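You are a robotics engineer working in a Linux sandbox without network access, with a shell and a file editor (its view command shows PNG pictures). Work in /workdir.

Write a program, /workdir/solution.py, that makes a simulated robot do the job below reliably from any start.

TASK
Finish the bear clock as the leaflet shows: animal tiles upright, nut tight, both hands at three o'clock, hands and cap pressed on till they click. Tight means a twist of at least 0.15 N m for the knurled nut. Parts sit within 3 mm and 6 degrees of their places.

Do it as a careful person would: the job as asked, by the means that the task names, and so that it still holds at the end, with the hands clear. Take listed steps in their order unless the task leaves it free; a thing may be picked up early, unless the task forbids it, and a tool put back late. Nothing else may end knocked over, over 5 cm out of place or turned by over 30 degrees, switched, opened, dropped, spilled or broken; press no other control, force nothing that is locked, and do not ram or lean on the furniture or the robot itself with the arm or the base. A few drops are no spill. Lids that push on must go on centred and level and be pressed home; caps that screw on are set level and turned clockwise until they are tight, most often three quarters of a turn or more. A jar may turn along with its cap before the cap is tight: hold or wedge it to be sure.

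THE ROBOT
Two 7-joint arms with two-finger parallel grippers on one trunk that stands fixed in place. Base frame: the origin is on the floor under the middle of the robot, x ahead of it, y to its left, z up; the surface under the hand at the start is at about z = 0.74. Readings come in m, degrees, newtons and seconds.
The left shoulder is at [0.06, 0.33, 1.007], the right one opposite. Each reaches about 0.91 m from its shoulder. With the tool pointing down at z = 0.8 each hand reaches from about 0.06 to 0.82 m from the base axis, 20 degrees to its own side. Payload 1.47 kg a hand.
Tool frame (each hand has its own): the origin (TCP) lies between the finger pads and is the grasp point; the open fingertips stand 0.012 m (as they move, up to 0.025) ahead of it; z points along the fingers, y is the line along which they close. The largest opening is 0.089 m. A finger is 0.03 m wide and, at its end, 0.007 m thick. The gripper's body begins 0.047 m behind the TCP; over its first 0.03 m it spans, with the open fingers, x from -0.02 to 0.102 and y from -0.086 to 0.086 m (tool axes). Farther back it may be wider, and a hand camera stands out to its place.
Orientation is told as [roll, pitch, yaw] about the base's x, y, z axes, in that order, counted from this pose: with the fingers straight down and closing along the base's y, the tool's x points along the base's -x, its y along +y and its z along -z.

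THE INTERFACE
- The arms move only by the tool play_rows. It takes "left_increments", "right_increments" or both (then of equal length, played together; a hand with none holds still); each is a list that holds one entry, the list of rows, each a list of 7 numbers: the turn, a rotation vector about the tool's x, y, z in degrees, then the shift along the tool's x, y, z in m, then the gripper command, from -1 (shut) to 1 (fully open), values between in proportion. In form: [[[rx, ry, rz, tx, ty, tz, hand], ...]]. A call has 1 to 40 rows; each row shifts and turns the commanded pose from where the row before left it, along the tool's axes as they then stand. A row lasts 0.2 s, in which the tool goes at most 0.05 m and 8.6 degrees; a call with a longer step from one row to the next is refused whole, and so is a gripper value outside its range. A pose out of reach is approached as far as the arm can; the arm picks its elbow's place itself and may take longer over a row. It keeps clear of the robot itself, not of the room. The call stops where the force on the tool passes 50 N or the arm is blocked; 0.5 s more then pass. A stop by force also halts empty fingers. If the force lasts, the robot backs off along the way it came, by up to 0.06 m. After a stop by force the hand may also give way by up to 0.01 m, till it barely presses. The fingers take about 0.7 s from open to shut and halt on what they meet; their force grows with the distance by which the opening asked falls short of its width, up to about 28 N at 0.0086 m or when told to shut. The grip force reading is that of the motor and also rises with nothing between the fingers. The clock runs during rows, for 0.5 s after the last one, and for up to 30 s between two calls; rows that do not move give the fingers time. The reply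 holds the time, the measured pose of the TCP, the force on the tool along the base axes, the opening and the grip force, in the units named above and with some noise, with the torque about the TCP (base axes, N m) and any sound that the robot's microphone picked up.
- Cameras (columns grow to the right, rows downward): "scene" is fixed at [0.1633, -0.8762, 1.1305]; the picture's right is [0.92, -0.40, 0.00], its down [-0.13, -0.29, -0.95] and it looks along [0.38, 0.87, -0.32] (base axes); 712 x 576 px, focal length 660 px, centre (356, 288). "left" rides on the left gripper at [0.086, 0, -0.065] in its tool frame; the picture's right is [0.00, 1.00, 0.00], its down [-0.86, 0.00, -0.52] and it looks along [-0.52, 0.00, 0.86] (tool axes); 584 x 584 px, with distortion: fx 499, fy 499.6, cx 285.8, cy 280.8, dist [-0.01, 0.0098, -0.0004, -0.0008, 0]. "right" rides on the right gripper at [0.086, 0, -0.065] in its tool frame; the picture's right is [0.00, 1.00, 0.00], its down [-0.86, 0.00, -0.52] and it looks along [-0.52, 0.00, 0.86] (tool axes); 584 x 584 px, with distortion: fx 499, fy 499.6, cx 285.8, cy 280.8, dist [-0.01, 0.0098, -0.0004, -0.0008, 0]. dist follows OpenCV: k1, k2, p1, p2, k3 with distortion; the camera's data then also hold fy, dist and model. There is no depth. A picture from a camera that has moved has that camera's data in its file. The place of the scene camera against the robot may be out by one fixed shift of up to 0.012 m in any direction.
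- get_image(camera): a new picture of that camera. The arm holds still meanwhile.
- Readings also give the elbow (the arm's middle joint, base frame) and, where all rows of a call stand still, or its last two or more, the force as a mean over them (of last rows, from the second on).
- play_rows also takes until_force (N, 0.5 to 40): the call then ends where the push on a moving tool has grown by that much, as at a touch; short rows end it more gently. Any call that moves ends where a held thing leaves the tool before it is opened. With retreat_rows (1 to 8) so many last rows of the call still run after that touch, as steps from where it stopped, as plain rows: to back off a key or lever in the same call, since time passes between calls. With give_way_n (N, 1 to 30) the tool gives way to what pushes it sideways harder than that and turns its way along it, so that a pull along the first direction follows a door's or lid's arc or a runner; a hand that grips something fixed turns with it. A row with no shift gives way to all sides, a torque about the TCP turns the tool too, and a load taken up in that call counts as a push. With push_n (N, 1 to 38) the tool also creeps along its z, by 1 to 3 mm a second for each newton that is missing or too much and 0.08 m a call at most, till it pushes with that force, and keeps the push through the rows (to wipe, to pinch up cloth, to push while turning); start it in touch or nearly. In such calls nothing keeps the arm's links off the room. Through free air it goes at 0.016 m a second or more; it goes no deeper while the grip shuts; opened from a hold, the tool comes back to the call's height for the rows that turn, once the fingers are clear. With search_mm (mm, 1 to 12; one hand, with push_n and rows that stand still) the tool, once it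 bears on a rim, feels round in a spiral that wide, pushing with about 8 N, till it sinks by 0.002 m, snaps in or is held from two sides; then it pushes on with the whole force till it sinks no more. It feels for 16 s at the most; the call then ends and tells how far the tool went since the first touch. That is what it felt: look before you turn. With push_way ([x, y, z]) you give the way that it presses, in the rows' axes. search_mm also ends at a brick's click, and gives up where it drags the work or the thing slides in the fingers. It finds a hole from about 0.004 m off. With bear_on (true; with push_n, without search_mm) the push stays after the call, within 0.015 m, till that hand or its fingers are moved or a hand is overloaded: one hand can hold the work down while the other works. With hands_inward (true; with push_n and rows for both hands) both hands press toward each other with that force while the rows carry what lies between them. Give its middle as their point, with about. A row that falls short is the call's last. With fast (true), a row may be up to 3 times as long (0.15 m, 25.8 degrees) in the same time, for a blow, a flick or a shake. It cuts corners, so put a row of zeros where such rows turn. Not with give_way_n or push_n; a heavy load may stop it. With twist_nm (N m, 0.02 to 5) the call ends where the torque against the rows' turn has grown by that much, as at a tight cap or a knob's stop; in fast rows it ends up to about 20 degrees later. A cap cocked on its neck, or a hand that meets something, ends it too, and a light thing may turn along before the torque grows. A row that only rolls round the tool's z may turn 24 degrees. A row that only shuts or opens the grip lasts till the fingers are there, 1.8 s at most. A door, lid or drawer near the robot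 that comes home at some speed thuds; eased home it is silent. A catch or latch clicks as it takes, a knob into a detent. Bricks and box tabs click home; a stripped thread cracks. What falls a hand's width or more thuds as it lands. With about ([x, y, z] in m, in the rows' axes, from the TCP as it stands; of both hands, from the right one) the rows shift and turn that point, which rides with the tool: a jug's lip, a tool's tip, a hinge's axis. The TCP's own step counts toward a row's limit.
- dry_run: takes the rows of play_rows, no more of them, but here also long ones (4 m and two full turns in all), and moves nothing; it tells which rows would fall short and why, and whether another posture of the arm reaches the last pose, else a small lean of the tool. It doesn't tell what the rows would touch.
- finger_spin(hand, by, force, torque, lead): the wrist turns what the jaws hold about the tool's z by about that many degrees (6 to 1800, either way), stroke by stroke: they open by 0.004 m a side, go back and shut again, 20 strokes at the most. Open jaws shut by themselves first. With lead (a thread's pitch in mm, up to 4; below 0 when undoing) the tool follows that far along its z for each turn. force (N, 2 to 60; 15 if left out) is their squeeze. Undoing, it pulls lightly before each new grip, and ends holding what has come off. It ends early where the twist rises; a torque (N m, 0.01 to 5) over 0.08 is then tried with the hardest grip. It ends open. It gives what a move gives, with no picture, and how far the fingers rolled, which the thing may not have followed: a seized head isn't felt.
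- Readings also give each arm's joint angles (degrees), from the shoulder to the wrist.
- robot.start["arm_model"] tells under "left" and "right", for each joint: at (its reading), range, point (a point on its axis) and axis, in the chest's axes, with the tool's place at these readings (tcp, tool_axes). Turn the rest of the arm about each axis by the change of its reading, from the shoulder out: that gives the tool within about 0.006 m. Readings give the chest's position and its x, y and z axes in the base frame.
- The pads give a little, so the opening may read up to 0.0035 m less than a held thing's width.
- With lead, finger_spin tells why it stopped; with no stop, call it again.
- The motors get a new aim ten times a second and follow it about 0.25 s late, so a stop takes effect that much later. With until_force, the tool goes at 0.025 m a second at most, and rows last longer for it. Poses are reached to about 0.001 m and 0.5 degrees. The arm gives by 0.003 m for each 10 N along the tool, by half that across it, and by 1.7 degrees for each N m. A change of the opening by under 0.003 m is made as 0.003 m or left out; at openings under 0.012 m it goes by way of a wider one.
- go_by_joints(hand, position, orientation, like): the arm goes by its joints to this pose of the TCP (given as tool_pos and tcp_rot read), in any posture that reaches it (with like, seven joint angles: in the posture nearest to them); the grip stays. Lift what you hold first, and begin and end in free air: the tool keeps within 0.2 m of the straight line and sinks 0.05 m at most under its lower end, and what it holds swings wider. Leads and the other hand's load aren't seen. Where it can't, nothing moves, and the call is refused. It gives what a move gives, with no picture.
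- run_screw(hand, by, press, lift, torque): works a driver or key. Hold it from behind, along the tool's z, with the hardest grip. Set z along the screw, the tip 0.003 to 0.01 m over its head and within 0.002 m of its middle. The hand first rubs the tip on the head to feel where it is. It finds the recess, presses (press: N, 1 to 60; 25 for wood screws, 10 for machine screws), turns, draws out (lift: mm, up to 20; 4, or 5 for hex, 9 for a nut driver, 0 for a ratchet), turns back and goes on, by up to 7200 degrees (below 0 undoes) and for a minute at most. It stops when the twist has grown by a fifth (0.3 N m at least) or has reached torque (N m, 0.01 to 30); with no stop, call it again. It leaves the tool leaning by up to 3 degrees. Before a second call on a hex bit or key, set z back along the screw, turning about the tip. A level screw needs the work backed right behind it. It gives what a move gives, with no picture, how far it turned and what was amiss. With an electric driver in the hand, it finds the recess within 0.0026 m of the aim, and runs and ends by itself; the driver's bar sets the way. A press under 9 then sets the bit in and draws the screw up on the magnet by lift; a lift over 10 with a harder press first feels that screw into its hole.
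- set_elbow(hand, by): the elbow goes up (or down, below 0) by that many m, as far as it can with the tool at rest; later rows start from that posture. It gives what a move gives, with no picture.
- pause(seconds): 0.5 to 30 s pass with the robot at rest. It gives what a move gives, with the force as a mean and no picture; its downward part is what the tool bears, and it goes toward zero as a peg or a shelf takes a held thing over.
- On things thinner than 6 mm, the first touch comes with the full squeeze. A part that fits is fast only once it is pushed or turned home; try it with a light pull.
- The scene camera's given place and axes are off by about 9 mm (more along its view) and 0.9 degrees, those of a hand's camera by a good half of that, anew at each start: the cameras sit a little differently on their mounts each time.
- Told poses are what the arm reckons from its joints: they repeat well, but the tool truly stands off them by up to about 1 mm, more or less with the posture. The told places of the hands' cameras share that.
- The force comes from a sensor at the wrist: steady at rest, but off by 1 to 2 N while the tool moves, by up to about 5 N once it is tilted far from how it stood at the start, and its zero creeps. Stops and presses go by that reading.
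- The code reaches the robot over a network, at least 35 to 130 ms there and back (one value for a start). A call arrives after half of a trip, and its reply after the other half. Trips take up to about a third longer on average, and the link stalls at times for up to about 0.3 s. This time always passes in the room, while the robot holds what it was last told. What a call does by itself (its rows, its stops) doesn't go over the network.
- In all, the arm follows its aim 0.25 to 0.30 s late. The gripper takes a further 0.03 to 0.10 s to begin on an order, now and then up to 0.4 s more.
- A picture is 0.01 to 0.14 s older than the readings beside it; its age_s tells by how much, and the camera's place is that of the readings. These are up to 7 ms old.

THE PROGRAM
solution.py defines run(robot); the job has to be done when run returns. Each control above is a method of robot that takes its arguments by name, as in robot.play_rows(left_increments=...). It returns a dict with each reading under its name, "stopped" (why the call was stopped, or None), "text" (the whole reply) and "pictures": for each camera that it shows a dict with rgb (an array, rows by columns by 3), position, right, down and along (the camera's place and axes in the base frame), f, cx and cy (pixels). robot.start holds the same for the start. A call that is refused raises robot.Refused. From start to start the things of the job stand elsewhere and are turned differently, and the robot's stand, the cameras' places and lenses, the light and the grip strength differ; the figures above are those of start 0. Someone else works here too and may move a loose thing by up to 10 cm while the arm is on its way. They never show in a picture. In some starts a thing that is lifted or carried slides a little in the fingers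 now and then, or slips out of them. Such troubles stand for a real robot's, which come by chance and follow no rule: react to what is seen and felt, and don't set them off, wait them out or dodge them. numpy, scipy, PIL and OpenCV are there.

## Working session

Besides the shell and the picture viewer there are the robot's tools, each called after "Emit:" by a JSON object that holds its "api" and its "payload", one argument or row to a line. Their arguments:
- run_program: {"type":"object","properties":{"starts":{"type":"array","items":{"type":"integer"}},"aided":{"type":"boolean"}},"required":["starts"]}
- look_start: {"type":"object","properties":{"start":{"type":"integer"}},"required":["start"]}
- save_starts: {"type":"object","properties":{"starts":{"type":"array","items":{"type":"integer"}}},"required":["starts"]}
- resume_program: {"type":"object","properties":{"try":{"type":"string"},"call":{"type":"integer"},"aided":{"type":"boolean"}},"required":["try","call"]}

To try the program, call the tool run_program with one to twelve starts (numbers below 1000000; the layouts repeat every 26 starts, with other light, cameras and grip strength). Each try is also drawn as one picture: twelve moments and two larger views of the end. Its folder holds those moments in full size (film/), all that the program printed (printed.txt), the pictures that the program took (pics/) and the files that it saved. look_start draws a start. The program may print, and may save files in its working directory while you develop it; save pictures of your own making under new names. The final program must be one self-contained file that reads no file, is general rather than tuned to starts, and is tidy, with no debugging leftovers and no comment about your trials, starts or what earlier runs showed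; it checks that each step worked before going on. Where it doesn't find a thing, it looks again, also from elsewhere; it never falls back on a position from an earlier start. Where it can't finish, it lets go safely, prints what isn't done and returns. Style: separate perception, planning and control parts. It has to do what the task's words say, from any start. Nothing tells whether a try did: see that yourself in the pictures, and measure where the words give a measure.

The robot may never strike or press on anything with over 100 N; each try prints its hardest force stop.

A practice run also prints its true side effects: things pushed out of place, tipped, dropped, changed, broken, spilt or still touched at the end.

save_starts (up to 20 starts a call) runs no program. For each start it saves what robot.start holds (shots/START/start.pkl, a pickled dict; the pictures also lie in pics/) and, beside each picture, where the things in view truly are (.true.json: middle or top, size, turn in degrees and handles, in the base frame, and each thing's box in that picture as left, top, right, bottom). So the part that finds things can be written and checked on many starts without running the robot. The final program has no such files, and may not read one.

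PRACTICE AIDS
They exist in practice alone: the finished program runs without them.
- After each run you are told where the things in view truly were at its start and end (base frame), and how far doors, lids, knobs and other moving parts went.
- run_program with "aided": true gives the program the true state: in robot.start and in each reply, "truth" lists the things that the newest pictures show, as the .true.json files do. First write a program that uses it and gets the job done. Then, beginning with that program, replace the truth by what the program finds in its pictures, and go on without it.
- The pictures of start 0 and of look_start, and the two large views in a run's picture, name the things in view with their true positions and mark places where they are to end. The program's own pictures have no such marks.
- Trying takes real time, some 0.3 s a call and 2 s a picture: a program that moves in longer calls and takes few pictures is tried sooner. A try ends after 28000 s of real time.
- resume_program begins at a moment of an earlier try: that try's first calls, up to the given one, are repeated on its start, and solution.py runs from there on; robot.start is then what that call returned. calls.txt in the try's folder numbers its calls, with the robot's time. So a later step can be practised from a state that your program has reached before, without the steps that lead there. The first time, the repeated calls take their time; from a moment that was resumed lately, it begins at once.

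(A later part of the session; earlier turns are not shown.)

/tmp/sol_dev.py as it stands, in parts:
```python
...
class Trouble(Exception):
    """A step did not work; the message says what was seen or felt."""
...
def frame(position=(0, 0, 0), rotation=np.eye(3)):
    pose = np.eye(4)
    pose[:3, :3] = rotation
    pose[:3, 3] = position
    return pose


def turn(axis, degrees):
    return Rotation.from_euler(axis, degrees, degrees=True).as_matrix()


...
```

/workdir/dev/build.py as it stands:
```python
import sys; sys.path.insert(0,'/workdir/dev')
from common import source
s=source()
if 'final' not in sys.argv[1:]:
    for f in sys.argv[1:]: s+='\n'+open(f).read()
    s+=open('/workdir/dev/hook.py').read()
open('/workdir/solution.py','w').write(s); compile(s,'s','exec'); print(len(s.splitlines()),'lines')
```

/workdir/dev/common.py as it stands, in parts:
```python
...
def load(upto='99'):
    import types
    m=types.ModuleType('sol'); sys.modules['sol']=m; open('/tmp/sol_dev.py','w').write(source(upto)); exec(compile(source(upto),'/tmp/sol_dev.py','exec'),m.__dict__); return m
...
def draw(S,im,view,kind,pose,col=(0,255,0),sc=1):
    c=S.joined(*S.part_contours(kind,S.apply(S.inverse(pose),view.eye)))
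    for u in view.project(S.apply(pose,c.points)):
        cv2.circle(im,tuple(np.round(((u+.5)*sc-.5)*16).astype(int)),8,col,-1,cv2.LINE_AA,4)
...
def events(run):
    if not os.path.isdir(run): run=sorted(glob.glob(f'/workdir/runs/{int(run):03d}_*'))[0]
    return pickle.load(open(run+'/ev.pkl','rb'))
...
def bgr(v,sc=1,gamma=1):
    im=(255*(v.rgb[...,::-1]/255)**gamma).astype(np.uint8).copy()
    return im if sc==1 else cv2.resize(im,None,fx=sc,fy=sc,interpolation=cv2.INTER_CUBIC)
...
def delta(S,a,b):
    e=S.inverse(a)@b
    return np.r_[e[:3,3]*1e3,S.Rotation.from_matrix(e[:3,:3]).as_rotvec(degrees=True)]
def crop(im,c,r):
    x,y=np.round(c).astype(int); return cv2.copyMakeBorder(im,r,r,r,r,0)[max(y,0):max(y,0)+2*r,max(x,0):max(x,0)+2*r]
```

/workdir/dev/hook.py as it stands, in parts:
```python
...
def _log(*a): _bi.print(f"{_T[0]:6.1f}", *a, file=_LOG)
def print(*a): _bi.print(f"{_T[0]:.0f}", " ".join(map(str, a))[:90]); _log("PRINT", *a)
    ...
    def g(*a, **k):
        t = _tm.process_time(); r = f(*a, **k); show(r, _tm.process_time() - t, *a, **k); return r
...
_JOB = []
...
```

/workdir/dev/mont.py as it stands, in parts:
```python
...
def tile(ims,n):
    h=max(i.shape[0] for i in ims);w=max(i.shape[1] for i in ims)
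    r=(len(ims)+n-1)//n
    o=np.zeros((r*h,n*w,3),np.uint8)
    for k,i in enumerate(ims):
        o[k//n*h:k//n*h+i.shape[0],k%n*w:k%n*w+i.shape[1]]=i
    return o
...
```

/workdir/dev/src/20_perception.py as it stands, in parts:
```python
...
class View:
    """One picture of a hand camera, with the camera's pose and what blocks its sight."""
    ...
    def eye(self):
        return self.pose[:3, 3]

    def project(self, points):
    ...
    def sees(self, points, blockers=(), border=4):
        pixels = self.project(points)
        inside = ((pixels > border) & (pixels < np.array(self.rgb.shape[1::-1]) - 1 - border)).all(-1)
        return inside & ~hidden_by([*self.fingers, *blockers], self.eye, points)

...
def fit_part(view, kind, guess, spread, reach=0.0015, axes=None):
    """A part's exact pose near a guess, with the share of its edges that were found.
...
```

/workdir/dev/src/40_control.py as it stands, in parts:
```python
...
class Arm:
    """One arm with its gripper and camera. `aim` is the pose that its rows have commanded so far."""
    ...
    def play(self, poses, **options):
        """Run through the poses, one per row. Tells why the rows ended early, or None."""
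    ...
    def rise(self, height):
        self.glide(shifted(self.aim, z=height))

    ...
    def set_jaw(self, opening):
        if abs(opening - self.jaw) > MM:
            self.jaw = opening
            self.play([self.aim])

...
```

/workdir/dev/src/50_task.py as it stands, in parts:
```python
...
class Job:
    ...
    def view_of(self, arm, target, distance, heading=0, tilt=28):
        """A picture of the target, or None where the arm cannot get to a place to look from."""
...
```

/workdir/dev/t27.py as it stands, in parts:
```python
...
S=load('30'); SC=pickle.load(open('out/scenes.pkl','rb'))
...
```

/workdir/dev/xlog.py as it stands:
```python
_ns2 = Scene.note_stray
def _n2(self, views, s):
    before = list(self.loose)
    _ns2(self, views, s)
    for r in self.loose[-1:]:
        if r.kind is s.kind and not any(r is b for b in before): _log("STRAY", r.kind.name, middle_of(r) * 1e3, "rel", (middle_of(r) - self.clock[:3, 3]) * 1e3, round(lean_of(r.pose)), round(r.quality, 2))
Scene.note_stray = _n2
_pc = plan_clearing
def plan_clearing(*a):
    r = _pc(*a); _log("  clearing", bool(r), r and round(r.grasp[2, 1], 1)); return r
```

Emit:
{"api": "resume_program", "payload": {
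  "try": "056_start2050",
  "call": 339
}}

```text
start 2050: the program ran to its end; ended at 1033 s after 193 calls; force stops 0; side effects: none; picture: runs/057_start2050/film.png
truly, at the start (base frame, m): cow hour tile middle [0.489, 0.168, 0.747], turned -111.0 degrees; flower tile middle [0.464, -0.123, 0.747], turned 129.0 degrees; flower tile middle [0.561, 0.207, 0.747], turned 166.0 degrees; hen hour tile middle [0.583, -0.165, 0.747], turned 71.0 degrees; flower tile middle [0.702, 0.176, 0.747], turned -104.0 degrees; piglet hour tile middle [0.616, -0.223, 0.747], turned -93.0 degrees; flower tile middle [0.566, 0.268, 0.747], turned 126.0 degrees; flower tile middle [0.673, -0.22, 0.747], turned -118.0 degrees; panda hour tile middle [0.769, 0.21, 0.747], turned 45.0 degrees; flower tile middle [0.785, -0.173, 0.747], turned 22.0 degrees; flower tile middle [0.656, 0.279, 0.747], turned 126.0 degrees; flower tile middle [0.785, -0.289, 0.747], turned 169.0 degrees; rosette middle [0.708, 0.392, 0.744], turned -45.0 degrees; knurled nut middle [0.627, 0.373, 0.746], turned 79.0 degrees; short clock hand middle [0.435, -0.259, 0.745], turned 67.0 degrees; long clock hand middle [0.665, -0.392, 0.745], turned 152.0 degrees
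truly, at the end (base frame, m): cow hour tile middle [0.682, -0.095, 0.772], turned -90.0 degrees; flower tile middle [0.63, -0.081, 0.772], turned 90.0 degrees; flower tile middle [0.592, 0.062, 0.772], turned 180.0 degrees; hen hour tile middle [0.788, 0.009, 0.772], turned -90.0 degrees; flower tile middle [0.631, 0.101, 0.772], turned -90.0 degrees; piglet hour tile middle [0.578, 0.01, 0.772], turned -90.0 degrees; flower tile middle [0.592, -0.043, 0.772], turned 90.0 degrees; flower tile middle [0.735, -0.081, 0.772], turned -90.0 degrees; panda hour tile middle [0.683, 0.115, 0.772], turned -90.0 degrees; flower tile middle [0.773, -0.043, 0.772], turned 0.0 degrees; flower tile middle [0.736, 0.1, 0.772], turned 90.0 degrees; flower tile middle [0.774, 0.062, 0.772], turned 90.0 degrees; rosette middle [0.683, 0.009, 0.774], turned -90.0 degrees; knurled nut middle [0.683, 0.009, 0.785], turned 42.0 degrees; short clock hand middle [0.683, -0.012, 0.797], turned -90.0 degrees; long clock hand middle [0.716, 0.009, 0.808], turned -91.0 degrees
1032 The clock is finished.
sim time 1032.5 calls 193
```

```bash
cd /workdir; grep "STRAY\|PLAN\|PRINT\|clearing\|suspect\|heard\|SEATED\|parts" runs/057_start2050/log.txt | cut -c1-200
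```

```text
 781.8    parts 0.7s []
 781.8    parts 0.7s []
 781.8    parts 0.7s []
 781.8    parts 0.6s []
 781.8    parts 0.6s []
 781.8    parts 0.6s []
 781.8    parts 0.6s []
 781.8    parts 0.6s []
 790.5    parts 0.7s []
 790.5    suspect cap (array([392.25,   0.03, 743.01]), 179, 0.96) 1.0s
 801.7 STRAY cap [395.83   2.78 746.68] rel [-285.32   -7.42  -23.34] 179 0.5
 806.8    parts 0.6s []
 806.8    suspect cap None 0.0s
 812.3    parts 0.6s []
 812.3    suspect cap None 0.0s
 815.9    parts 0.7s []
 815.9    suspect cap None 0.0s
 818.8    parts 0.7s ['cap 391.6 0.1 -0 q0.89']
 818.8    suspect cap None 0.0s
 821.9    parts 0.6s []
 821.9    suspect cap None 0.0s
 826.0    parts 0.6s []
 826.0    suspect cap None 0.0s
 829.1    parts 0.6s []
 829.1    suspect cap None 0.0s
 833.0    parts 0.6s []
 833.0    suspect cap None 0.0s
 838.4    parts 0.6s []
 838.4    suspect cap None 0.0s
 844.1    parts 0.6s []
 844.1    suspect cap None 0.0s
 849.0    parts 0.6s []
 849.0    suspect cap None 0.0s
 851.9    parts 0.7s []
 851.9    suspect cap None 0.0s
 855.9    parts 0.7s []
 855.9    suspect cap None 0.0s
 859.4    parts 0.7s []
 859.4    suspect cap None 0.0s
 861.6    parts 0.6s []
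 861.6    suspect cap None 0.0s
 868.3    parts 0.6s []
 868.3    suspect cap None 0.0s
 871.4    parts 0.6s []
 871.4    suspect cap None 0.0s
 874.8    parts 0.6s []
 874.8    suspect cap None 0.0s
 882.0    parts 0.6s []
 882.0    suspect cap None 0.0s
 887.8    parts 0.6s []
 887.8    suspect cap None 0.0s
 887.8 PLAN cap False ('right', array([395.85,   2.69]), 'tilt', 16, 'cost', np.float64(1.91)) 3.0s
 918.1    parts 0.6s ['cap 616.8 -252.5 0 q0.71']
 918.1    suspect cap (array([ 616.84, -252.52,  746.49]), 0, 0.71) 0.0s
 927.3 STRAY cap [ 618.59 -253.47  746.84] rel [ -62.57 -263.66  -23.18] 88 0.92
 927.3 PLAN cap False ('right', array([ 616.13, -247.45]), 'tilt', 88, 'cost', np.float64(0.65)) 0.1s
 956.0    parts 0.7s ['cap 726.3 -249.7 0 q0.88']
 956.0    suspect cap (array([ 726.25, -249.68,  746.49]), 0, 0.88) 0.0s
 964.8 STRAY cap [ 726.91 -249.97  746.53] rel [  45.75 -260.16  -23.49] 0 0.93
 964.8 PLAN cap False ('right', array([ 726.91, -249.97]), 'tilt', 0, 'cost', np.float64(1.86)) 0.6s
 972.7    parts 0.7s ['cap 726.5 -249.9 0 q1.00']
 991.5    parts 0.6s ['cap 461.3 1.6 0 q0.88']
 991.5    suspect cap (array([461.26,   1.65, 746.5 ]), 0, 0.88) 0.0s
1000.7 STRAY cap [461.63   1.73 746.51] rel [-219.53   -8.46  -23.51] 0 0.93
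1000.7 PLAN cap True ('left', array([461.63,   1.73]), 'tilt', 0, 'cost', np.float64(0.75)) 0.1s
1010.0    parts 0.7s ['cap 458.5 3.7 -2 q1.00']
1023.3 #185 l play_r 5 {'push_n': 18} [680.9  11.2 840.4] F [-11.0, 5.8, 16.8] Mz -0.01 w 0.014 J [ 28  56  -2  54   2  70 -19] {'heard': 'snap'} 
1026.5    SEATED True cap [-0.13 -0.16  1.05 -0.13 -0.1   0.18] 0.99
1032.5 PRINT The clock is finished.
```

Emit:
{"api": "resume_program", "payload": {
  "try": "056_start2050",
  "call": 371
}}

```text
start 2050: the program ran to its end; ended at 1029 s after 154 calls; force stops 0; side effects: none; picture: runs/058_start2050/film.png
truly, at the start (base frame, m): cow hour tile middle [0.489, 0.168, 0.747], turned -111.0 degrees; flower tile middle [0.464, -0.123, 0.747], turned 129.0 degrees; flower tile middle [0.561, 0.207, 0.747], turned 166.0 degrees; hen hour tile middle [0.583, -0.165, 0.747], turned 71.0 degrees; flower tile middle [0.702, 0.176, 0.747], turned -104.0 degrees; piglet hour tile middle [0.616, -0.223, 0.747], turned -93.0 degrees; flower tile middle [0.566, 0.268, 0.747], turned 126.0 degrees; flower tile middle [0.673, -0.22, 0.747], turned -118.0 degrees; panda hour tile middle [0.769, 0.21, 0.747], turned 45.0 degrees; flower tile middle [0.785, -0.173, 0.747], turned 22.0 degrees; flower tile middle [0.656, 0.279, 0.747], turned 126.0 degrees; flower tile middle [0.785, -0.289, 0.747], turned 169.0 degrees; rosette middle [0.708, 0.392, 0.744], turned -45.0 degrees; knurled nut middle [0.627, 0.373, 0.746], turned 79.0 degrees; short clock hand middle [0.435, -0.259, 0.745], turned 67.0 degrees; long clock hand middle [0.665, -0.392, 0.745], turned 152.0 degrees
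truly, at the end (base frame, m): cow hour tile middle [0.682, -0.095, 0.772], turned -90.0 degrees; flower tile middle [0.63, -0.081, 0.772], turned 90.0 degrees; flower tile middle [0.592, 0.062, 0.772], turned 180.0 degrees; hen hour tile middle [0.788, 0.009, 0.772], turned -90.0 degrees; flower tile middle [0.631, 0.101, 0.772], turned -90.0 degrees; piglet hour tile middle [0.578, 0.01, 0.772], turned -90.0 degrees; flower tile middle [0.592, -0.043, 0.772], turned 90.0 degrees; flower tile middle [0.735, -0.081, 0.772], turned -90.0 degrees; panda hour tile middle [0.683, 0.115, 0.772], turned -90.0 degrees; flower tile middle [0.773, -0.043, 0.772], turned 0.0 degrees; flower tile middle [0.736, 0.1, 0.772], turned 90.0 degrees; flower tile middle [0.774, 0.062, 0.772], turned 90.0 degrees; rosette middle [0.683, 0.009, 0.774], turned -90.0 degrees; knurled nut middle [0.683, 0.009, 0.785], turned 42.0 degrees; short clock hand middle [0.683, -0.012, 0.797], turned -90.0 degrees; long clock hand middle [0.716, 0.009, 0.808], turned -91.0 degrees
1029 The clock is finished.
sim time 1028.7 calls 154
```

```bash
cd /workdir; grep "STRAY\|PLAN\|PRINT\|clearing\|suspect cap (\|heard\|SEATED" runs/058_start2050/log.txt | cut -c1-200; grep -n -B12 "STRAY" runs/057_start2050/log.txt | head -14 | cut -c1-160; cat dev/t57.py
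```

```text
 870.2    suspect cap (array([684.85, -56.99, 772.74]), 20, 0.88) 1.9s
 879.7 STRAY cap [684.43 -57.77 776.55] rel [  1.97 -67.74   6.51] 89 0.65
 879.7   clearing True 1.0
 879.7 PLAN cap False ('right', array([690.73, -59.37]), 'tilt', 0, 'cost', np.float64(1.9)) 2.2s
 911.5    suspect cap (array([ 502.82, -240.5 ,  746.5 ]), 0, 0.51) 0.0s
 921.0 STRAY cap [ 503.32 -241.14  746.37] rel [-179.14 -251.11  -23.67] 90 0.87
 921.0 PLAN cap False ('right', array([ 503.33, -234.64]), 'tilt', 90, 'cost', np.float64(0.95)) 0.1s
 949.9    suspect cap (array([ 726.71, -246.83,  746.5 ]), 0, 0.89) 0.0s
 958.8 STRAY cap [ 727.11 -247.16  746.56] rel [  44.66 -257.13  -23.48] 0 0.94
 958.8 PLAN cap False ('right', array([ 727.12, -247.16]), 'tilt', 0, 'cost', np.float64(1.88)) 0.7s
 986.5    suspect cap (array([463.56,   0.23, 746.5 ]), 0, 0.85) 0.0s
 995.8 STRAY cap [463.6    0.24 746.53] rel [-218.85   -9.73  -23.5 ] 0 0.94
 995.8 PLAN cap True ('left', array([463.6 ,   0.24]), 'tilt', 0, 'cost', np.float64(0.78)) 0.1s
1019.4 #146 l play_r 5 {'push_n': 18} [682.4  10.  840.4] F [-10.8, 5.6, 16.5] Mz 0.04 w 0.014 J [ 28  56  -2  53   2  70 -19] {'heard': 'snap'} 
1022.6    SEATED True cap [-0.14 -0.2   0.52 -0.09 -0.11  0.76] 0.96
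1028.7 PRINT The clock is finished.
76- 781.8    parts 0.6s []
77- 781.8    parts 0.6s []
78- 790.5 #59 l go_by_   [481.7  10.5 885.5] F [-0.8, 0.2, -0.4] Mz 0.02 w 0.0888 J [ 37   8   0 127   0  30   0]  
79- 790.5 #60 picture 26 left pose-aim [-0.18 -0.58 -0.04 -0.07  0.1  -0.09]
80- 790.5    parts 0.7s []
81- 790.5    suspect cap (array([392.25,   0.03, 743.01]), 179, 0.96) 1.0s
82- 795.9 #61 l go_by_   [396.6   9.3 850.6] F [-0.7, 0.5, -0.4] Mz 0.04 w 0.0888 J [ 33   7   6 131  22  41 -92]  
83- 795.9 #62 picture 27 left pose-aim [ 0.55 -0.06 -0.38 -0.2   0.1   0.01]
84- 798.8 #63 l go_by_   [398.2  -5.7 850.6] F [-0.9, 0.4, -0.4] Mz 0.02 w 0.0888 J [ 44   8   1 130   0  37   0]  
85- 798.8 #64 picture 28 left pose-aim [ 0.2  -0.13 -0.26 -0.01  0.    0.11]
86- 801.7 #65 l go_by_   [382.9  -4.1 849.5] F [-1.0, 0.3, -0.2] Mz -0.02 w 0.0888 J [ 55   7  -4 131 -22  40  93]  
87- 801.7 #66 picture 29 left pose-aim [ 0.29 -0.25  0.69  0.05 -0.   -0.18]
88: 801.7 STRAY cap [395.83   2.78 746.68] rel [-285.32   -7.42  -23.34] 179 0.5
--
# re-run note_stray on the recorded inspections
from t27 import *
import re
K=kinds(S); tag,part,pat=sys.argv[1],int(sys.argv[2]),sys.argv[3]; out={}; cases=[]
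for run in sorted(glob.glob(pat)):
    L=open(run+'/log.txt').read().splitlines(); last=None; rep=0
    for n,l in enumerate(L):
        if ' STRAY ' not in l: continue
        j=max(k for k in range(n) if 'suspect' in L[k]); m=re.search(r'suspect (.*) \(array\(\[(.*)\]\)',L[j])
        if not m: continue
        idx=[int(x.split()[3]) for x in L[j:n] if ' picture ' in x]; first=[int(x.split()[3]) for x in L[:j] if ' picture ' in x][-1]
        p=np.array(list(map(float,m[2].split(','))))/1e3
        rep=rep+1 if last is not None and last[0]==m[1] and np.linalg.norm(last[1]-p)<.008 else 0
        last=(m[1],p)
        if rep<3: cases.append((run,float(l.split()[0]),m[1],p,first,idx,l))
DD={}
for run,t,name,p,first,idx,l in cases[part::2]:
    if run not in DD: DD={run:events(run)}
    D=DD[run]; e=D['ev'][first]; kind=K[name]
    sc=S.Scene(e['clock'],D['ev'][14]['clock'][:2,3],e['leaflet'],[],[S.Step(K[n],s) for n,s in e['done']])
    sc.note_parts(view_of(S,D,first)); sc.loose=[o for o in sc.loose if o.kind is not kind or kind.shape=='tile']
    before=list(sc.loose); t0=time.time(); views=[view_of(S,D,i) for i in idx]
    sc.note_stray(views,S.Sighting(kind,S.frame(p-(0,0,kind.height/2)),1))
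    r=sc.loose[-1] if sc.loose and not any(sc.loose[-1] is o for o in before) else None
    out[run,t]=(name,idx,r and r.pose,r and r.quality,time.time()-t0,p)
pickle.dump(out,open(f'out/stray_{tag}{part}.pkl','wb'))
```

```bash
cd /workdir; cat > dev/t62.py <<'E'
from t27 import *
D=events('runs/057_start2050'); ims=[]
vs=[view_of(S,D,i) for i in (26,27,28,29,32,33)]
pose=S.frame((0.3922,0.0,0.7495),S.turn('y',180))
for v in vs[:4]:
    for z in (0.750,0.753):
        f=S.fit_part(v,S.CAP,S.frame((0.3922,0.0,z),S.turn('y',180)),(3,3,0.1,.1,.1,1),reach=0.003); print(z,f.pose[:3,3]*1e3,round(f.quality,2))
# triangulate the bore
from scipy.optimize import least_squares
px=[]
for v in vs:
    c=v.project(pose[:3,3]); g=cv2.GaussianBlur(v.rgb[...,0]-v.rgb[...,2],None,1); x,y=np.round(c).astype(int)
    if not v.sees(pose[None,:3,3])[0]: px.append(None); continue
    m=(g[y-40:y+40,x-40:x+40]>110).astype(np.uint8); n,lab,st,ce=cv2.connectedComponentsWithStats(1-m)
    k=[i for i in range(1,n) if 4<st[i,4]<200]; px.append(ce[k[0]]+(x-40,y-40) if k else None)
print(px)
r=least_squares(lambda p:np.concatenate([v.project(p)-u for v,u in zip(vs[:4],px[:4]) if u is not None]),pose[:3,3],x_scale=1e-3); print(r.x*1e3,r.fun)
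pose=S.frame(r.x,S.turn('y',180))
for v in vs:
    sc=6; im=bgr(v,sc); draw(S,im,v,S.CAP,pose,(0,0,255),sc); ims.append(crop(im,v.project(pose[:3,3])*sc,150))
cv2.imwrite('out/a.png',tile(ims,6))
E
OMP_NUM_THREADS=1 python dev/t62.py
```

```text
0.75 [392.53  -0.03 750.01] 0.95
0.753 [394.53  -0.4  753.  ] 0.96
0.75 [392.25  -0.63 750.  ] 0.2
0.753 [391.92  -1.51 753.  ] 0.2
0.75 [392.92   0.96 750.02] 0.98
0.753 [394.    -0.06 753.  ] 0.98
0.75 [392.22  -1.49 750.  ] 0.19
0.753 [392.14  -0.38 753.  ] 0.13
[array([421.5, 418. ]), array([280.1 , 297.68]), array([287.63, 290.11]), array([300.93, 287.42]), array([318.71, 294.  ]), None]
[395.79  -0.98 756.77] [ 1.32  2.01 -3.88 -4.1  -2.09  0.36 -3.79 -0.18]
```

View /workdir/out/a.png

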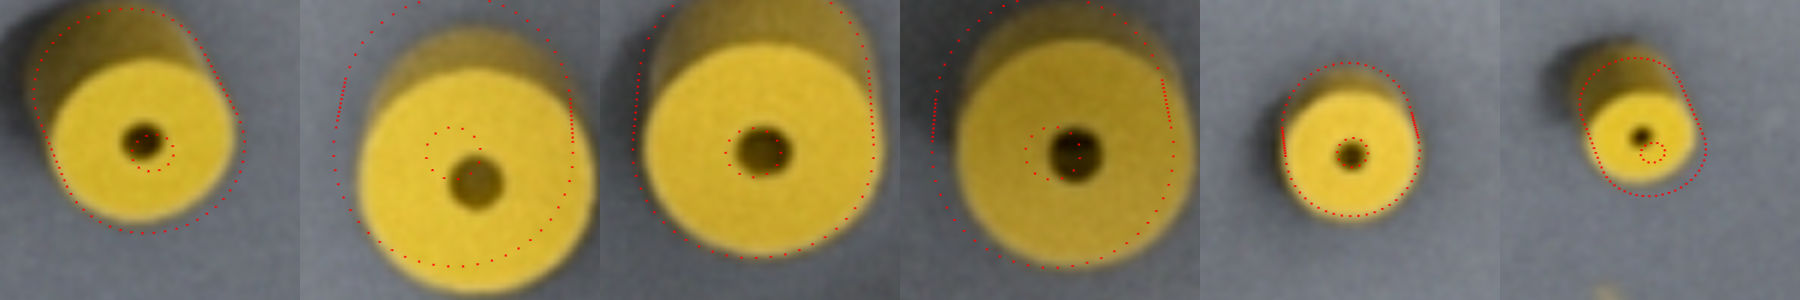

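```bash
cd /workdir; cat > dev/t63.py <<'E'
from t27 import *
D=events('runs/057_start2050'); print(delta(S,np.eye(4),D['mounts']['left']), delta(S,np.eye(4),events('runs/058_start2050')['mounts']['left']))
def vw(n):
    p=json.load(open(f'runs/056_start2050/pics/{n}.json')); p['rgb']=cv2.imread(f'runs/056_start2050/pics/{n}.png')[...,::-1]
    return S.View(p,D['mounts']['left'],S.frame((0,0,5)),0.08)
for vs in ([vw(n) for n in ('380_left','382_left','384_left','386_left','389_left')],[view_of(S,D,i) for i in (26,27,28,29,32,33)]):
  for v in vs:
    P=np.array([0.394,0,0.7533]); c=v.project(P); g=cv2.GaussianBlur(v.rgb[...,0]-v.rgb[...,2],None,1); x,y=np.round(c).astype(int)
    m=(g[y-40:y+40,x-40:x+40]>110).astype(np.uint8); n,lab,st,ce=cv2.connectedComponentsWithStats(1-m)
    k=[i for i in range(1,n) if 2<st[i,4]<200]
    if not k: print('none'); continue
    u=ce[k[0]]+(x-40,y-40)
    r=S.least_squares(lambda p:v.project(np.r_[p,0.7533])-u,P[:2],x_scale=1e-3); print(r.x*1e3,'eye',(v.eye-P)*1e3)
  print()
E
OMP_NUM_THREADS=1 python dev/t63.py; grep calib runs/057_start2050/log.txt runs/058_start2050/log.txt | cut -c1-170
```

```text
[ 0.19 -0.13 12.57 -0.06 -0.38  0.1 ] [-0.39 -1.23 12.43 -0.05 -0.38  0.01]
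[394.48  -0.46] eye [118.57 -43.1  204.5 ]
[396.01   1.76] eye [-20.68 -47.33 172.3 ]
[394.35  -0.42] eye [ 38.44 -36.85 172.7 ]
[395.56  -2.62] eye [ 48.64  23.06 172.5 ]
[394.25   0.47] eye [ 31.03 -74.53 113.37]

[394.7   -0.62] eye [138.3  -27.15 204.99]
[395.72   1.96] eye [-23.81 -47.26 169.89]
[394.11  -0.32] eye [ 57.43 -58.01 157.76]
[395.37  -2.73] eye [ 46.33  23.19 169.1 ]
[394.55   0.03] eye [ 84.67 -51.74 300.7 ]
none

runs/057_start2050/log.txt: 722.6    calib [-2.33 -3.98 -3.7  -0.43  0.72  0.77] [682.64   9.64 769.92] -0.33 err 0.54
runs/057_start2050/log.txt: 773.5    calib [ 0.19 -0.13 12.57 -0.06 -0.38  0.1 ] [681.15  10.19 770.02] 0.0 err 0.36
runs/058_start2050/log.txt: 780.9    calib [-2.34 -4.06 -3.79 -0.46  0.75  0.72] [682.63   9.59 769.97] -0.28 err 0.35
runs/058_start2050/log.txt: 833.2    calib [-0.39 -1.23 12.43 -0.05 -0.38  0.01] [682.45   9.97 770.04] 0.1 err 0.24
```

```bash
cd /workdir; cat > dev/x9.py <<'E'
# experiment: the whole job, with parts let go at random points of the carry
_DROP = [False]; _RNG = []; _COUNT = {}
_PROB = {"rosette": 0.4, "nut": 0.5, "tile": 0.2, "hand": 0.55, "cap": 0.75}
_ins = Job.insert
def _insert(self, arm, seat):
    if not _RNG: _RNG.append(np.random.default_rng(int(self.scene.clock[0, 3] * 1e8)))
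    key = (arm.load.kind.name, len(self.scene.done))
    _DROP[0] = _COUNT.get(key, 0) < 2 and _RNG[0].random() < _PROB[arm.load.kind.shape]
    _COUNT[key] = _COUNT.get(key, 0) + _DROP[0]
    try: _ins(self, arm, seat)
    finally: _DROP[0] = False
Job.insert = _insert
_fol = Arm.follow
def _follow(self, poses):
    if _DROP[0] and self.load and len(poses) > 10:
        _DROP[0] = False
        i = _RNG[0].integers(3, len(poses) - 3); load, self.load = self.load, None
        self.play(poses[:i]); self.jaw = self.opening + 0.008; self.play(poses[i:i + 2])
        _log("DROPPED", load.kind.name, "rel", ((self.pose @ load.pose)[:3, 3] - _JOB[0].scene.clock[:3, 3]) * 1e3)
        self.rise(0.012); self.set_jaw(0); self.load = load
        raise Trouble("DROP")
    _fol(self, poses)
Arm.follow = _follow
_pr = []
_run0 = run
def run(robot):
    global print
    p = print
    def print(*a):
        if "DROP" in str(a[0]): _pr.append(str(a[0]).split(":")[0][:6]); _log("PRINT", *a)
        else: p(*a)
    _run0(robot); p("drops", len(_pr))
E
python dev/build.py dev/xlog.py dev/x9.py; cp -r dev/src dev/src_bak12
```

```text
2194 lines
```

Emit:
{"api": "run_program", "payload": {
  "starts": [3,7,10,14,17,20,22,24]
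}}

```text
start 3: the program ran to its end; ended at 859 s after 434 calls; force stops 0; side effects: none; picture: runs/059_start3/film.png
truly, at the start (base frame, m): cow hour tile middle [0.502, 0.13, 0.747], turned -157.0 degrees; flower tile middle [0.503, -0.276, 0.747], turned 141.0 degrees; flower tile middle [0.372, 0.091, 0.747], turned 180.0 degrees; hen hour tile middle [0.575, -0.352, 0.747], turned 163.0 degrees; flower tile middle [0.668, 0.137, 0.747], turned -8.0 degrees; piglet hour tile middle [0.644, -0.217, 0.747], turned -172.0 degrees; flower tile middle [0.564, 0.136, 0.747], turned -153.0 degrees; flower tile middle [0.621, -0.288, 0.747], turned -79.0 degrees; panda hour tile middle [0.728, 0.172, 0.747], turned 101.0 degrees; flower tile middle [0.804, -0.242, 0.747], turned -41.0 degrees; flower tile middle [0.762, 0.253, 0.747], turned -67.0 degrees; flower tile middle [0.709, -0.249, 0.747], turned -97.0 degrees; rosette middle [0.627, 0.398, 0.744], turned -64.0 degrees; knurled nut middle [0.579, 0.269, 0.746], turned 91.0 degrees; short clock hand middle [0.437, -0.374, 0.745], turned -61.0 degrees; long clock hand middle [0.678, -0.486, 0.745], turned 156.0 degrees
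truly, at the end (base frame, m): cow hour tile middle [0.633, -0.145, 0.772], turned -90.0 degrees; flower tile middle [0.58, -0.131, 0.772], turned 180.0 degrees; flower tile middle [0.542, 0.012, 0.772], turned -180.0 degrees; hen hour tile middle [0.738, -0.04, 0.772], turned -90.0 degrees; flower tile middle [0.58, 0.05, 0.772], turned 0.0 degrees; piglet hour tile middle [0.528, -0.041, 0.772], turned -90.0 degrees; flower tile middle [0.542, -0.093, 0.772], turned 180.0 degrees; flower tile middle [0.686, -0.132, 0.772], turned -90.0 degrees; panda hour tile middle [0.633, 0.064, 0.772], turned -90.0 degrees; flower tile middle [0.724, -0.093, 0.772], turned 0.0 degrees; flower tile middle [0.686, 0.05, 0.772], turned -90.0 degrees; flower tile middle [0.724, 0.012, 0.772], turned -91.0 degrees; rosette middle [0.632, -0.04, 0.774], turned -90.0 degrees; knurled nut middle [0.633, -0.041, 0.785], turned 35.0 degrees; short clock hand middle [0.633, -0.062, 0.797], turned -90.0 degrees; long clock hand middle [0.666, -0.04, 0.808], turned -89.0 degrees
81 rosette: it has slid in the fingers
446 hen tile: it has slid in the fingers
859 The clock is finished.
859 drops 4
sim time 858.9 calls 434

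start 7: the program ran to its end; ended at 1315 s after 697 calls; force stops 0; side effects: none; picture: runs/059_start7/film.png
truly, at the start (base frame, m): cow hour tile middle [0.512, 0.069, 0.747], turned -120.0 degrees; flower tile middle [0.512, -0.163, 0.747], turned -171.0 degrees; flower tile middle [0.575, 0.24, 0.747], turned -27.0 degrees; hen hour tile middle [0.531, -0.258, 0.747], turned -86.0 degrees; flower tile middle [0.653, 0.136, 0.747], turned -63.0 degrees; piglet hour tile middle [0.659, -0.212, 0.747], turned -66.0 degrees; flower tile middle [0.559, 0.166, 0.747], turned -111.0 degrees; flower tile middle [0.681, -0.308, 0.747], turned -55.0 degrees; panda hour tile middle [0.735, 0.132, 0.747], turned -118.0 degrees; flower tile middle [0.738, -0.229, 0.747], turned 60.0 degrees; flower tile middle [0.839, 0.21, 0.747], turned -165.0 degrees; flower tile middle [0.794, -0.245, 0.747], turned -28.0 degrees; rosette middle [0.586, 0.409, 0.744], turned -136.0 degrees; knurled nut middle [0.727, 0.406, 0.746], turned 24.0 degrees; short clock hand middle [0.475, -0.431, 0.745], turned -69.0 degrees; long clock hand middle [0.622, -0.402, 0.745], turned 133.0 degrees
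truly, at the end (base frame, m): cow hour tile middle [0.683, -0.147, 0.772], turned -90.0 degrees; flower tile middle [0.631, -0.133, 0.772], turned -180.0 degrees; flower tile middle [0.592, 0.011, 0.772], turned -90.0 degrees; hen hour tile middle [0.788, -0.042, 0.772], turned -90.0 degrees; flower tile middle [0.631, 0.049, 0.772], turned -90.0 degrees; piglet hour tile middle [0.578, -0.042, 0.772], turned -90.0 degrees; flower tile middle [0.592, -0.095, 0.772], turned -90.0 degrees; flower tile middle [0.735, -0.133, 0.772], turned 0.0 degrees; panda hour tile middle [0.683, 0.063, 0.772], turned -90.0 degrees; flower tile middle [0.773, -0.094, 0.772], turned 0.0 degrees; flower tile middle [0.735, 0.049, 0.772], turned -180.0 degrees; flower tile middle [0.774, 0.01, 0.772], turned 0.0 degrees; rosette middle [0.684, -0.042, 0.774], turned -180.0 degrees; knurled nut middle [0.683, -0.042, 0.785], turned -27.0 degrees; short clock hand middle [0.683, -0.063, 0.797], turned -90.0 degrees; long clock hand middle [0.716, -0.042, 0.808], turned -90.0 degrees
153 knurled nut: the fingers closed to 0 mm
1315 The clock is finished.
1315 drops 9
sim time 1314.7 calls 697

start 10: the program ran to its end; ended at 2621 s after 1348 calls; force stops 0; side effects: none; picture: runs/059_start10/film.png
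truly, at the start (base frame, m): cow hour tile middle [0.447, 0.192, 0.747], turned 107.0 degrees; flower tile middle [0.555, -0.22, 0.747], turned 75.0 degrees; flower tile middle [0.574, 0.231, 0.747], turned -125.0 degrees; hen hour tile middle [0.438, -0.215, 0.747], turned -32.0 degrees; flower tile middle [0.666, 0.275, 0.747], turned 73.0 degrees; piglet hour tile middle [0.612, -0.135, 0.747], turned -31.0 degrees; flower tile middle [0.588, 0.382, 0.747], turned 170.0 degrees; flower tile middle [0.649, -0.193, 0.747], turned -49.0 degrees; panda hour tile middle [0.862, 0.26, 0.747], turned 43.0 degrees; flower tile middle [0.757, -0.132, 0.747], turned -70.0 degrees; flower tile middle [0.8, 0.327, 0.747], turned -16.0 degrees; flower tile middle [0.717, -0.21, 0.747], turned 39.0 degrees; rosette middle [0.443, 0.289, 0.744], turned 29.0 degrees; knurled nut middle [0.748, 0.534, 0.746], turned -163.0 degrees; short clock hand middle [0.584, -0.323, 0.745], turned -122.0 degrees; long clock hand middle [0.748, -0.349, 0.745], turned 177.0 degrees
truly, at the end (base frame, m): cow hour tile middle [0.634, -0.046, 0.772], turned -90.0 degrees; flower tile middle [0.581, -0.032, 0.772], turned 90.0 degrees; flower tile middle [0.543, 0.112, 0.772], turned 180.0 degrees; hen hour tile middle [0.739, 0.06, 0.772], turned -90.0 degrees; flower tile middle [0.58, 0.15, 0.772], turned 91.0 degrees; piglet hour tile middle [0.529, 0.059, 0.772], turned -90.0 degrees; flower tile middle [0.725, 0.111, 0.772], turned -180.0 degrees; flower tile middle [0.686, -0.031, 0.772], turned -1.0 degrees; panda hour tile middle [0.633, 0.164, 0.772], turned -90.0 degrees; flower tile middle [0.725, 0.007, 0.772], turned -90.0 degrees; flower tile middle [0.686, 0.15, 0.772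], turned 0.0 degrees; flower tile middle [0.543, 0.007, 0.772], turned 91.0 degrees; rosette middle [0.633, 0.059, 0.774], turned 0.0 degrees; knurled nut middle [0.633, 0.059, 0.785], turned 95.0 degrees; short clock hand middle [0.633, 0.038, 0.797], turned -91.0 degrees; long clock hand middle [0.666, 0.054, 0.805], turned 81.0 degrees
635 pink flower tile: the fingers closed to 0 mm
929 long hand: the fingers closed to 0 mm
977 long hand: the fingers did not get down to it
1024 long hand: the fingers did not get down to it
1066 long hand: the fingers did not get down to it
1115 long hand: the fingers did not get down to it
1148 long hand: it no longer lies as it did
1187 long hand: the fingers did not get down to it
1226 long hand: it no longer lies as it did
1267 long hand: it no longer lies as it did
1303 long hand: it no longer lies as it did
1339 long hand: it no longer lies as it did
1375 long hand: it no longer lies as it did
1412 long hand: it no longer lies as it did
1449 long hand: it no longer lies as it did
1486 long hand: it no longer lies as it did
1562 long hand: it is not seen in the fingers
1590 long hand: it is not seen in the fingers
1638 long hand: it does not sit in its place
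1767 long hand: it does not sit in its place
1880 long hand: it no longer lies as it did
2014 long hand: it does not sit in its place
2132 long hand: it no longer lies as it did
2269 long hand: it does not sit in its place
2402 long hand: it does not sit in its place
2434 long hand: it no longer lies as it did
2554 long hand: it no longer lies as it did
2587 long hand: it no longer lies as it did
2621 Not done: long hand, cap
2621 drops 7
sim time 2620.8 calls 1348

start 14: the program ran to its end; ended at 1164 s after 606 calls; force stops 0; side effects: none; picture: runs/059_start14/film.png
truly, at the start (base frame, m): cow hour tile middle [0.482, 0.13, 0.747], turned -75.0 degrees; flower tile middle [0.439, -0.08, 0.747], turned -41.0 degrees; flower tile middle [0.453, 0.24, 0.747], turned -63.0 degrees; hen hour tile middle [0.484, -0.255, 0.747], turned -160.0 degrees; flower tile middle [0.568, 0.161, 0.747], turned 151.0 degrees; piglet hour tile middle [0.544, -0.231, 0.747], turned -80.0 degrees; flower tile middle [0.613, 0.25, 0.747], turned 168.0 degrees; flower tile middle [0.634, -0.276, 0.747], turned -68.0 degrees; panda hour tile middle [0.639, 0.154, 0.747], turned -161.0 degrees; flower tile middle [0.686, -0.212, 0.747], turned -22.0 degrees; flower tile middle [0.725, 0.149, 0.747], turned -88.0 degrees; flower tile middle [0.747, -0.3, 0.747], turned 179.0 degrees; rosette middle [0.628, 0.401, 0.744], turned 8.0 degrees; knurled nut middle [0.703, 0.283, 0.746], turned -33.0 degrees; short clock hand middle [0.489, -0.39, 0.745], turned -71.0 degrees; long clock hand middle [0.562, -0.384, 0.745], turned 127.0 degrees
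truly, at the end (base frame, m): cow hour tile middle [0.633, -0.147, 0.772], turned -90.0 degrees; flower tile middle [0.58, -0.132, 0.772], turned 0.0 degrees; flower tile middle [0.542, 0.011, 0.772], turned -90.0 degrees; hen hour tile middle [0.738, -0.041, 0.772], turned -90.0 degrees; flower tile middle [0.58, 0.05, 0.772], turned 180.0 degrees; piglet hour tile middle [0.528, -0.041, 0.772], turned -90.0 degrees; flower tile middle [0.723, 0.011, 0.772], turned 90.0 degrees; flower tile middle [0.685, -0.133, 0.772], turned -90.0 degrees; panda hour tile middle [0.633, 0.064, 0.772], turned -90.0 degrees; flower tile middle [0.724, -0.094, 0.772], turned 90.0 degrees; flower tile middle [0.686, 0.05, 0.772], turned -90.0 degrees; flower tile middle [0.542, -0.094, 0.772], turned 179.0 degrees; rosette middle [0.633, -0.042, 0.774], turned -45.0 degrees; knurled nut middle [0.633, -0.041, 0.785], turned -81.0 degrees; short clock hand middle [0.633, -0.062, 0.797], turned -90.0 degrees; long clock hand middle [0.666, -0.043, 0.808], turned -92.0 degrees
1164 The clock is finished.
1164 drops 9
sim time 1164.3 calls 606

start 17: the program ran to its end; ended at 1406 s after 664 calls; force stops 0; side effects: none; picture: runs/059_start17/film.png
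truly, at the start (base frame, m): cow hour tile middle [0.523, 0.169, 0.747], turned 8.0 degrees; flower tile middle [0.503, -0.248, 0.747], turned -93.0 degrees; flower tile middle [0.429, 0.241, 0.747], turned -159.0 degrees; hen hour tile middle [0.566, -0.368, 0.747], turned -111.0 degrees; flower tile middle [0.574, 0.132, 0.747], turned -95.0 degrees; piglet hour tile middle [0.642, -0.223, 0.747], turned -96.0 degrees; flower tile middle [0.565, 0.225, 0.747], turned 127.0 degrees; flower tile middle [0.667, -0.283, 0.747], turned -68.0 degrees; panda hour tile middle [0.623, 0.206, 0.747], turned -144.0 degrees; flower tile middle [0.784, -0.265, 0.747], turned -85.0 degrees; flower tile middle [0.711, 0.181, 0.747], turned -66.0 degrees; flower tile middle [0.888, -0.252, 0.747], turned 118.0 degrees; rosette middle [0.789, 0.401, 0.744], turned -162.0 degrees; knurled nut middle [0.559, 0.284, 0.746], turned 35.0 degrees; short clock hand middle [0.515, -0.466, 0.745], turned -172.0 degrees; long clock hand middle [0.691, -0.455, 0.745], turned 157.0 degrees
truly, at the end (base frame, m): cow hour tile middle [0.633, -0.146, 0.772], turned -90.0 degrees; flower tile middle [0.581, -0.132, 0.772], turned -90.0 degrees; flower tile middle [0.542, 0.011, 0.772], turned 180.0 degrees; hen hour tile middle [0.738, -0.041, 0.772], turned -90.0 degrees; flower tile middle [0.581, 0.05, 0.772], turned -90.0 degrees; piglet hour tile middle [0.528, -0.041, 0.772], turned -90.0 degrees; flower tile middle [0.542, -0.094, 0.772], turned 90.0 degrees; flower tile middle [0.685, -0.132, 0.772], turned -90.0 degrees; panda hour tile middle [0.633, 0.063, 0.772], turned -90.0 degrees; flower tile middle [0.724, -0.094, 0.772], turned -90.0 degrees; flower tile middle [0.686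, 0.049, 0.772], turned -90.0 degrees; flower tile middle [0.724, 0.011, 0.772], turned 179.0 degrees; rosette middle [0.632, -0.042, 0.774], turned 179.0 degrees; knurled nut middle [0.633, -0.041, 0.785], turned -22.0 degrees; short clock hand middle [0.633, -0.062, 0.797], turned -90.0 degrees; long clock hand middle [0.677, -0.096, 0.772], turned 65.0 degrees
76 rosette: the fingers closed to 0 mm
428 hen tile: it no longer lies as it did
471 hen tile: it no longer lies as it did
510 hen tile: it no longer lies as it did
548 hen tile: it no longer lies as it did
585 hen tile: it no longer lies as it did
621 hen tile: it no longer lies as it did
658 hen tile: it no longer lies as it did
697 hen tile: it no longer lies as it did
736 hen tile: it no longer lies as it did
1357 hen tile: it no longer lies as it did
1406 Not done: long hand, cap
1406 drops 6
sim time 1405.8 calls 664

start 20: the program ran to its end; ended at 2644 s after 1441 calls; force stops 0; side effects: none; picture: runs/059_start20/film.png
truly, at the start (base frame, m): cow hour tile middle [0.425, 0.11, 0.747], turned 0.0 degrees; flower tile middle [0.501, -0.223, 0.747], turned 76.0 degrees; flower tile middle [0.661, 0.247, 0.747], turned 128.0 degrees; hen hour tile middle [0.468, -0.317, 0.747], turned 84.0 degrees; flower tile middle [0.705, 0.134, 0.747], turned -106.0 degrees; piglet hour tile middle [0.561, -0.285, 0.747], turned -90.0 degrees; flower tile middle [0.681, 0.189, 0.747], turned 94.0 degrees; flower tile middle [0.589, -0.223, 0.747], turned -71.0 degrees; panda hour tile middle [0.746, 0.206, 0.747], turned 160.0 degrees; flower tile middle [0.69, -0.244, 0.747], turned 40.0 degrees; flower tile middle [0.827, 0.225, 0.747], turned 63.0 degrees; flower tile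 middle [0.682, -0.322, 0.747], turned 19.0 degrees; rosette middle [0.571, 0.252, 0.744], turned -7.0 degrees; knurled nut middle [0.538, 0.324, 0.746], turned 60.0 degrees; short clock hand middle [0.521, -0.386, 0.745], turned -7.0 degrees; long clock hand middle [0.65, -0.372, 0.745], turned -85.0 degrees
truly, at the end (base frame, m): cow hour tile middle [0.633, -0.147, 0.772], turned -90.0 degrees; flower tile middle [0.58, -0.133, 0.772], turned 90.0 degrees; flower tile middle [0.542, 0.01, 0.772], turned 90.0 degrees; hen hour tile middle [0.738, -0.042, 0.772], turned -90.0 degrees; flower tile middle [0.58, 0.048, 0.772], turned -90.0 degrees; piglet hour tile middle [0.528, -0.042, 0.772], turned -90.0 degrees; flower tile middle [0.724, 0.011, 0.772], turned 90.0 degrees; flower tile middle [0.686, -0.133, 0.772], turned -90.0 degrees; panda hour tile middle [0.633, 0.062, 0.772], turned -90.0 degrees; flower tile middle [0.724, -0.094, 0.772], turned 90.0 degrees; flower tile middle [0.685, 0.048, 0.772], turned 90.0 degrees; flower tile middle [0.542, -0.095, 0.772], turned 0.0 degrees; rosette middle [0.633, -0.043, 0.774], turned 135.0 degrees; knurled nut middle [0.632, -0.042, 0.785], turned -25.0 degrees; short clock hand middle [0.633, -0.063, 0.797], turned -90.0 degrees; long clock hand middle [0.665, -0.042, 0.808], turned -89.0 degrees
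387 panda tile: it has slid in the fingers
1408 long hand: it is not seen in the fingers
1453 long hand: it does not sit in its place
1605 long hand: it does not sit in its place
1718 long hand: it no longer lies as it did
1836 long hand: it no longer lies as it did
1960 long hand: it no longer lies as it did
2150 long hand: it no longer lies as it did
2369 long hand: it slipped out of the fingers
2644 The clock is finished.
2644 drops 14
sim time 2644.3 calls 1441

start 22: the program ran to its end; ended at 1073 s after 570 calls; force stops 0; side effects: none; picture: runs/059_start22/film.png
truly, at the start (base frame, m): cow hour tile middle [0.489, 0.168, 0.747], turned -111.0 degrees; flower tile middle [0.464, -0.123, 0.747], turned 129.0 degrees; flower tile middle [0.561, 0.207, 0.747], turned 166.0 degrees; hen hour tile middle [0.583, -0.165, 0.747], turned 71.0 degrees; flower tile middle [0.702, 0.176, 0.747], turned -104.0 degrees; piglet hour tile middle [0.616, -0.223, 0.747], turned -93.0 degrees; flower tile middle [0.566, 0.268, 0.747], turned 126.0 degrees; flower tile middle [0.673, -0.22, 0.747], turned -118.0 degrees; panda hour tile middle [0.769, 0.21, 0.747], turned 45.0 degrees; flower tile middle [0.785, -0.173, 0.747], turned 22.0 degrees; flower tile middle [0.656, 0.279, 0.747], turned 126.0 degrees; flower tile middle [0.785, -0.289, 0.747], turned 169.0 degrees; rosette middle [0.708, 0.392, 0.744], turned -45.0 degrees; knurled nut middle [0.627, 0.373, 0.746], turned 79.0 degrees; short clock hand middle [0.435, -0.259, 0.745], turned 67.0 degrees; long clock hand middle [0.665, -0.392, 0.745], turned 152.0 degrees
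truly, at the end (base frame, m): cow hour tile middle [0.683, -0.096, 0.772], turned -90.0 degrees; flower tile middle [0.631, -0.082, 0.772], turned 90.0 degrees; flower tile middle [0.592, 0.061, 0.772], turned 180.0 degrees; hen hour tile middle [0.788, 0.009, 0.772], turned -90.0 degrees; flower tile middle [0.631, 0.1, 0.772], turned -90.0 degrees; piglet hour tile middle [0.578, 0.009, 0.772], turned -90.0 degrees; flower tile middle [0.592, -0.044, 0.772], turned 90.0 degrees; flower tile middle [0.735, -0.082, 0.772], turned -90.0 degrees; panda hour tile middle [0.683, 0.114, 0.772], turned -90.0 degrees; flower tile middle [0.774, -0.044, 0.772], turned -1.0 degrees; flower tile middle [0.735, 0.1, 0.772], turned -90.0 degrees; flower tile middle [0.774, 0.061, 0.772], turned 90.0 degrees; rosette middle [0.683, 0.008, 0.774], turned -90.0 degrees; knurled nut middle [0.683, 0.009, 0.785], turned 28.0 degrees; short clock hand middle [0.683, -0.012, 0.797], turned -90.0 degrees; long clock hand middle [0.716, 0.009, 0.808], turned -90.0 degrees
1073 The clock is finished.
1073 drops 10
sim time 1072.9 calls 570

start 24: the program ran to its end; ended at 1774 s after 889 calls; force stops 0; side effects: none; picture: runs/059_start24/film.png
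truly, at the start (base frame, m): cow hour tile middle [0.388, 0.024, 0.747], turned -144.0 degrees; flower tile middle [0.433, -0.26, 0.747], turned -89.0 degrees; flower tile middle [0.514, 0.102, 0.747], turned -68.0 degrees; hen hour tile middle [0.563, -0.294, 0.747], turned 179.0 degrees; flower tile middle [0.627, 0.078, 0.747], turned -58.0 degrees; piglet hour tile middle [0.608, -0.273, 0.747], turned 177.0 degrees; flower tile middle [0.582, 0.209, 0.747], turned 152.0 degrees; flower tile middle [0.504, -0.275, 0.747], turned -15.0 degrees; panda hour tile middle [0.636, 0.154, 0.747], turned 18.0 degrees; flower tile middle [0.718, -0.301, 0.747], turned 80.0 degrees; flower tile middle [0.728, 0.116, 0.747], turned -6.0 degrees; flower tile middle [0.664, -0.301, 0.747], turned 114.0 degrees; rosette middle [0.429, 0.239, 0.744], turned 48.0 degrees; knurled nut middle [0.507, 0.226, 0.746], turned -84.0 degrees; short clock hand middle [0.623, -0.431, 0.745], turned -95.0 degrees; long clock hand middle [0.714, -0.443, 0.745], turned 145.0 degrees
truly, at the end (base frame, m): cow hour tile middle [0.583, -0.196, 0.772], turned -90.0 degrees; flower tile middle [0.531, -0.182, 0.772], turned -90.0 degrees; flower tile middle [0.492, -0.039, 0.772], turned -90.0 degrees; hen hour tile middle [0.688, -0.092, 0.772], turned -90.0 degrees; flower tile middle [0.531, 0.0, 0.772], turned -90.0 degrees; piglet hour tile middle [0.478, -0.091, 0.772], turned -90.0 degrees; flower tile middle [0.696, 0.137, 0.754], turned 49.0 degrees; flower tile middle [0.636, -0.182, 0.772], turned 0.0 degrees; panda hour tile middle [0.583, 0.014, 0.772], turned -90.0 degrees; flower tile middle [0.675, -0.143, 0.772], turned 90.0 degrees; flower tile middle [0.636, 0.0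, 0.772], turned 0.0 degrees; flower tile middle [0.492, -0.144, 0.772], turned 180.0 degrees; rosette middle [0.583, -0.092, 0.774], turned 45.0 degrees; knurled nut middle [0.583, -0.091, 0.785], turned -107.0 degrees; short clock hand middle [0.583, -0.112, 0.797], turned -90.0 degrees; long clock hand middle [0.632, -0.229, 0.76], turned 25.0 degrees
764 green flower tile: it no longer lies as it did
798 green flower tile: it no longer lies as it did
831 green flower tile: it no longer lies as it did
864 green flower tile: it no longer lies as it did
898 green flower tile: it no longer lies as it did
933 green flower tile: it no longer lies as it did
967 green flower tile: it no longer lies as it did
999 green flower tile: it no longer lies as it did
1032 green flower tile: it no longer lies as it did
1166 green flower tile: it no longer lies as it did
1196 green flower tile: it no longer lies as it did
1225 green flower tile: it no longer lies as it did
1255 green flower tile: it no longer lies as it did
1284 green flower tile: it no longer lies as it did
1313 green flower tile: it no longer lies as it did
1342 green flower tile: it no longer lies as it did
1371 green flower tile: it no longer lies as it did
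1402 green flower tile: it no longer lies as it did
1432 green flower tile: it no longer lies as it did
1473 green flower tile: it no longer lies as it did
1503 green flower tile: it no longer lies as it did
1533 green flower tile: it no longer lies as it did
1562 green flower tile: it no longer lies as it did
1591 green flower tile: it no longer lies as it did
1620 green flower tile: it no longer lies as it did
1649 green flower tile: it no longer lies as it did
1678 green flower tile: it no longer lies as it did
1707 green flower tile: it no longer lies as it did
1735 green flower tile: it no longer lies as it did
1774 Not done: green flower tile, long hand, cap
1774 drops 6
sim time 1774.4 calls 889
```

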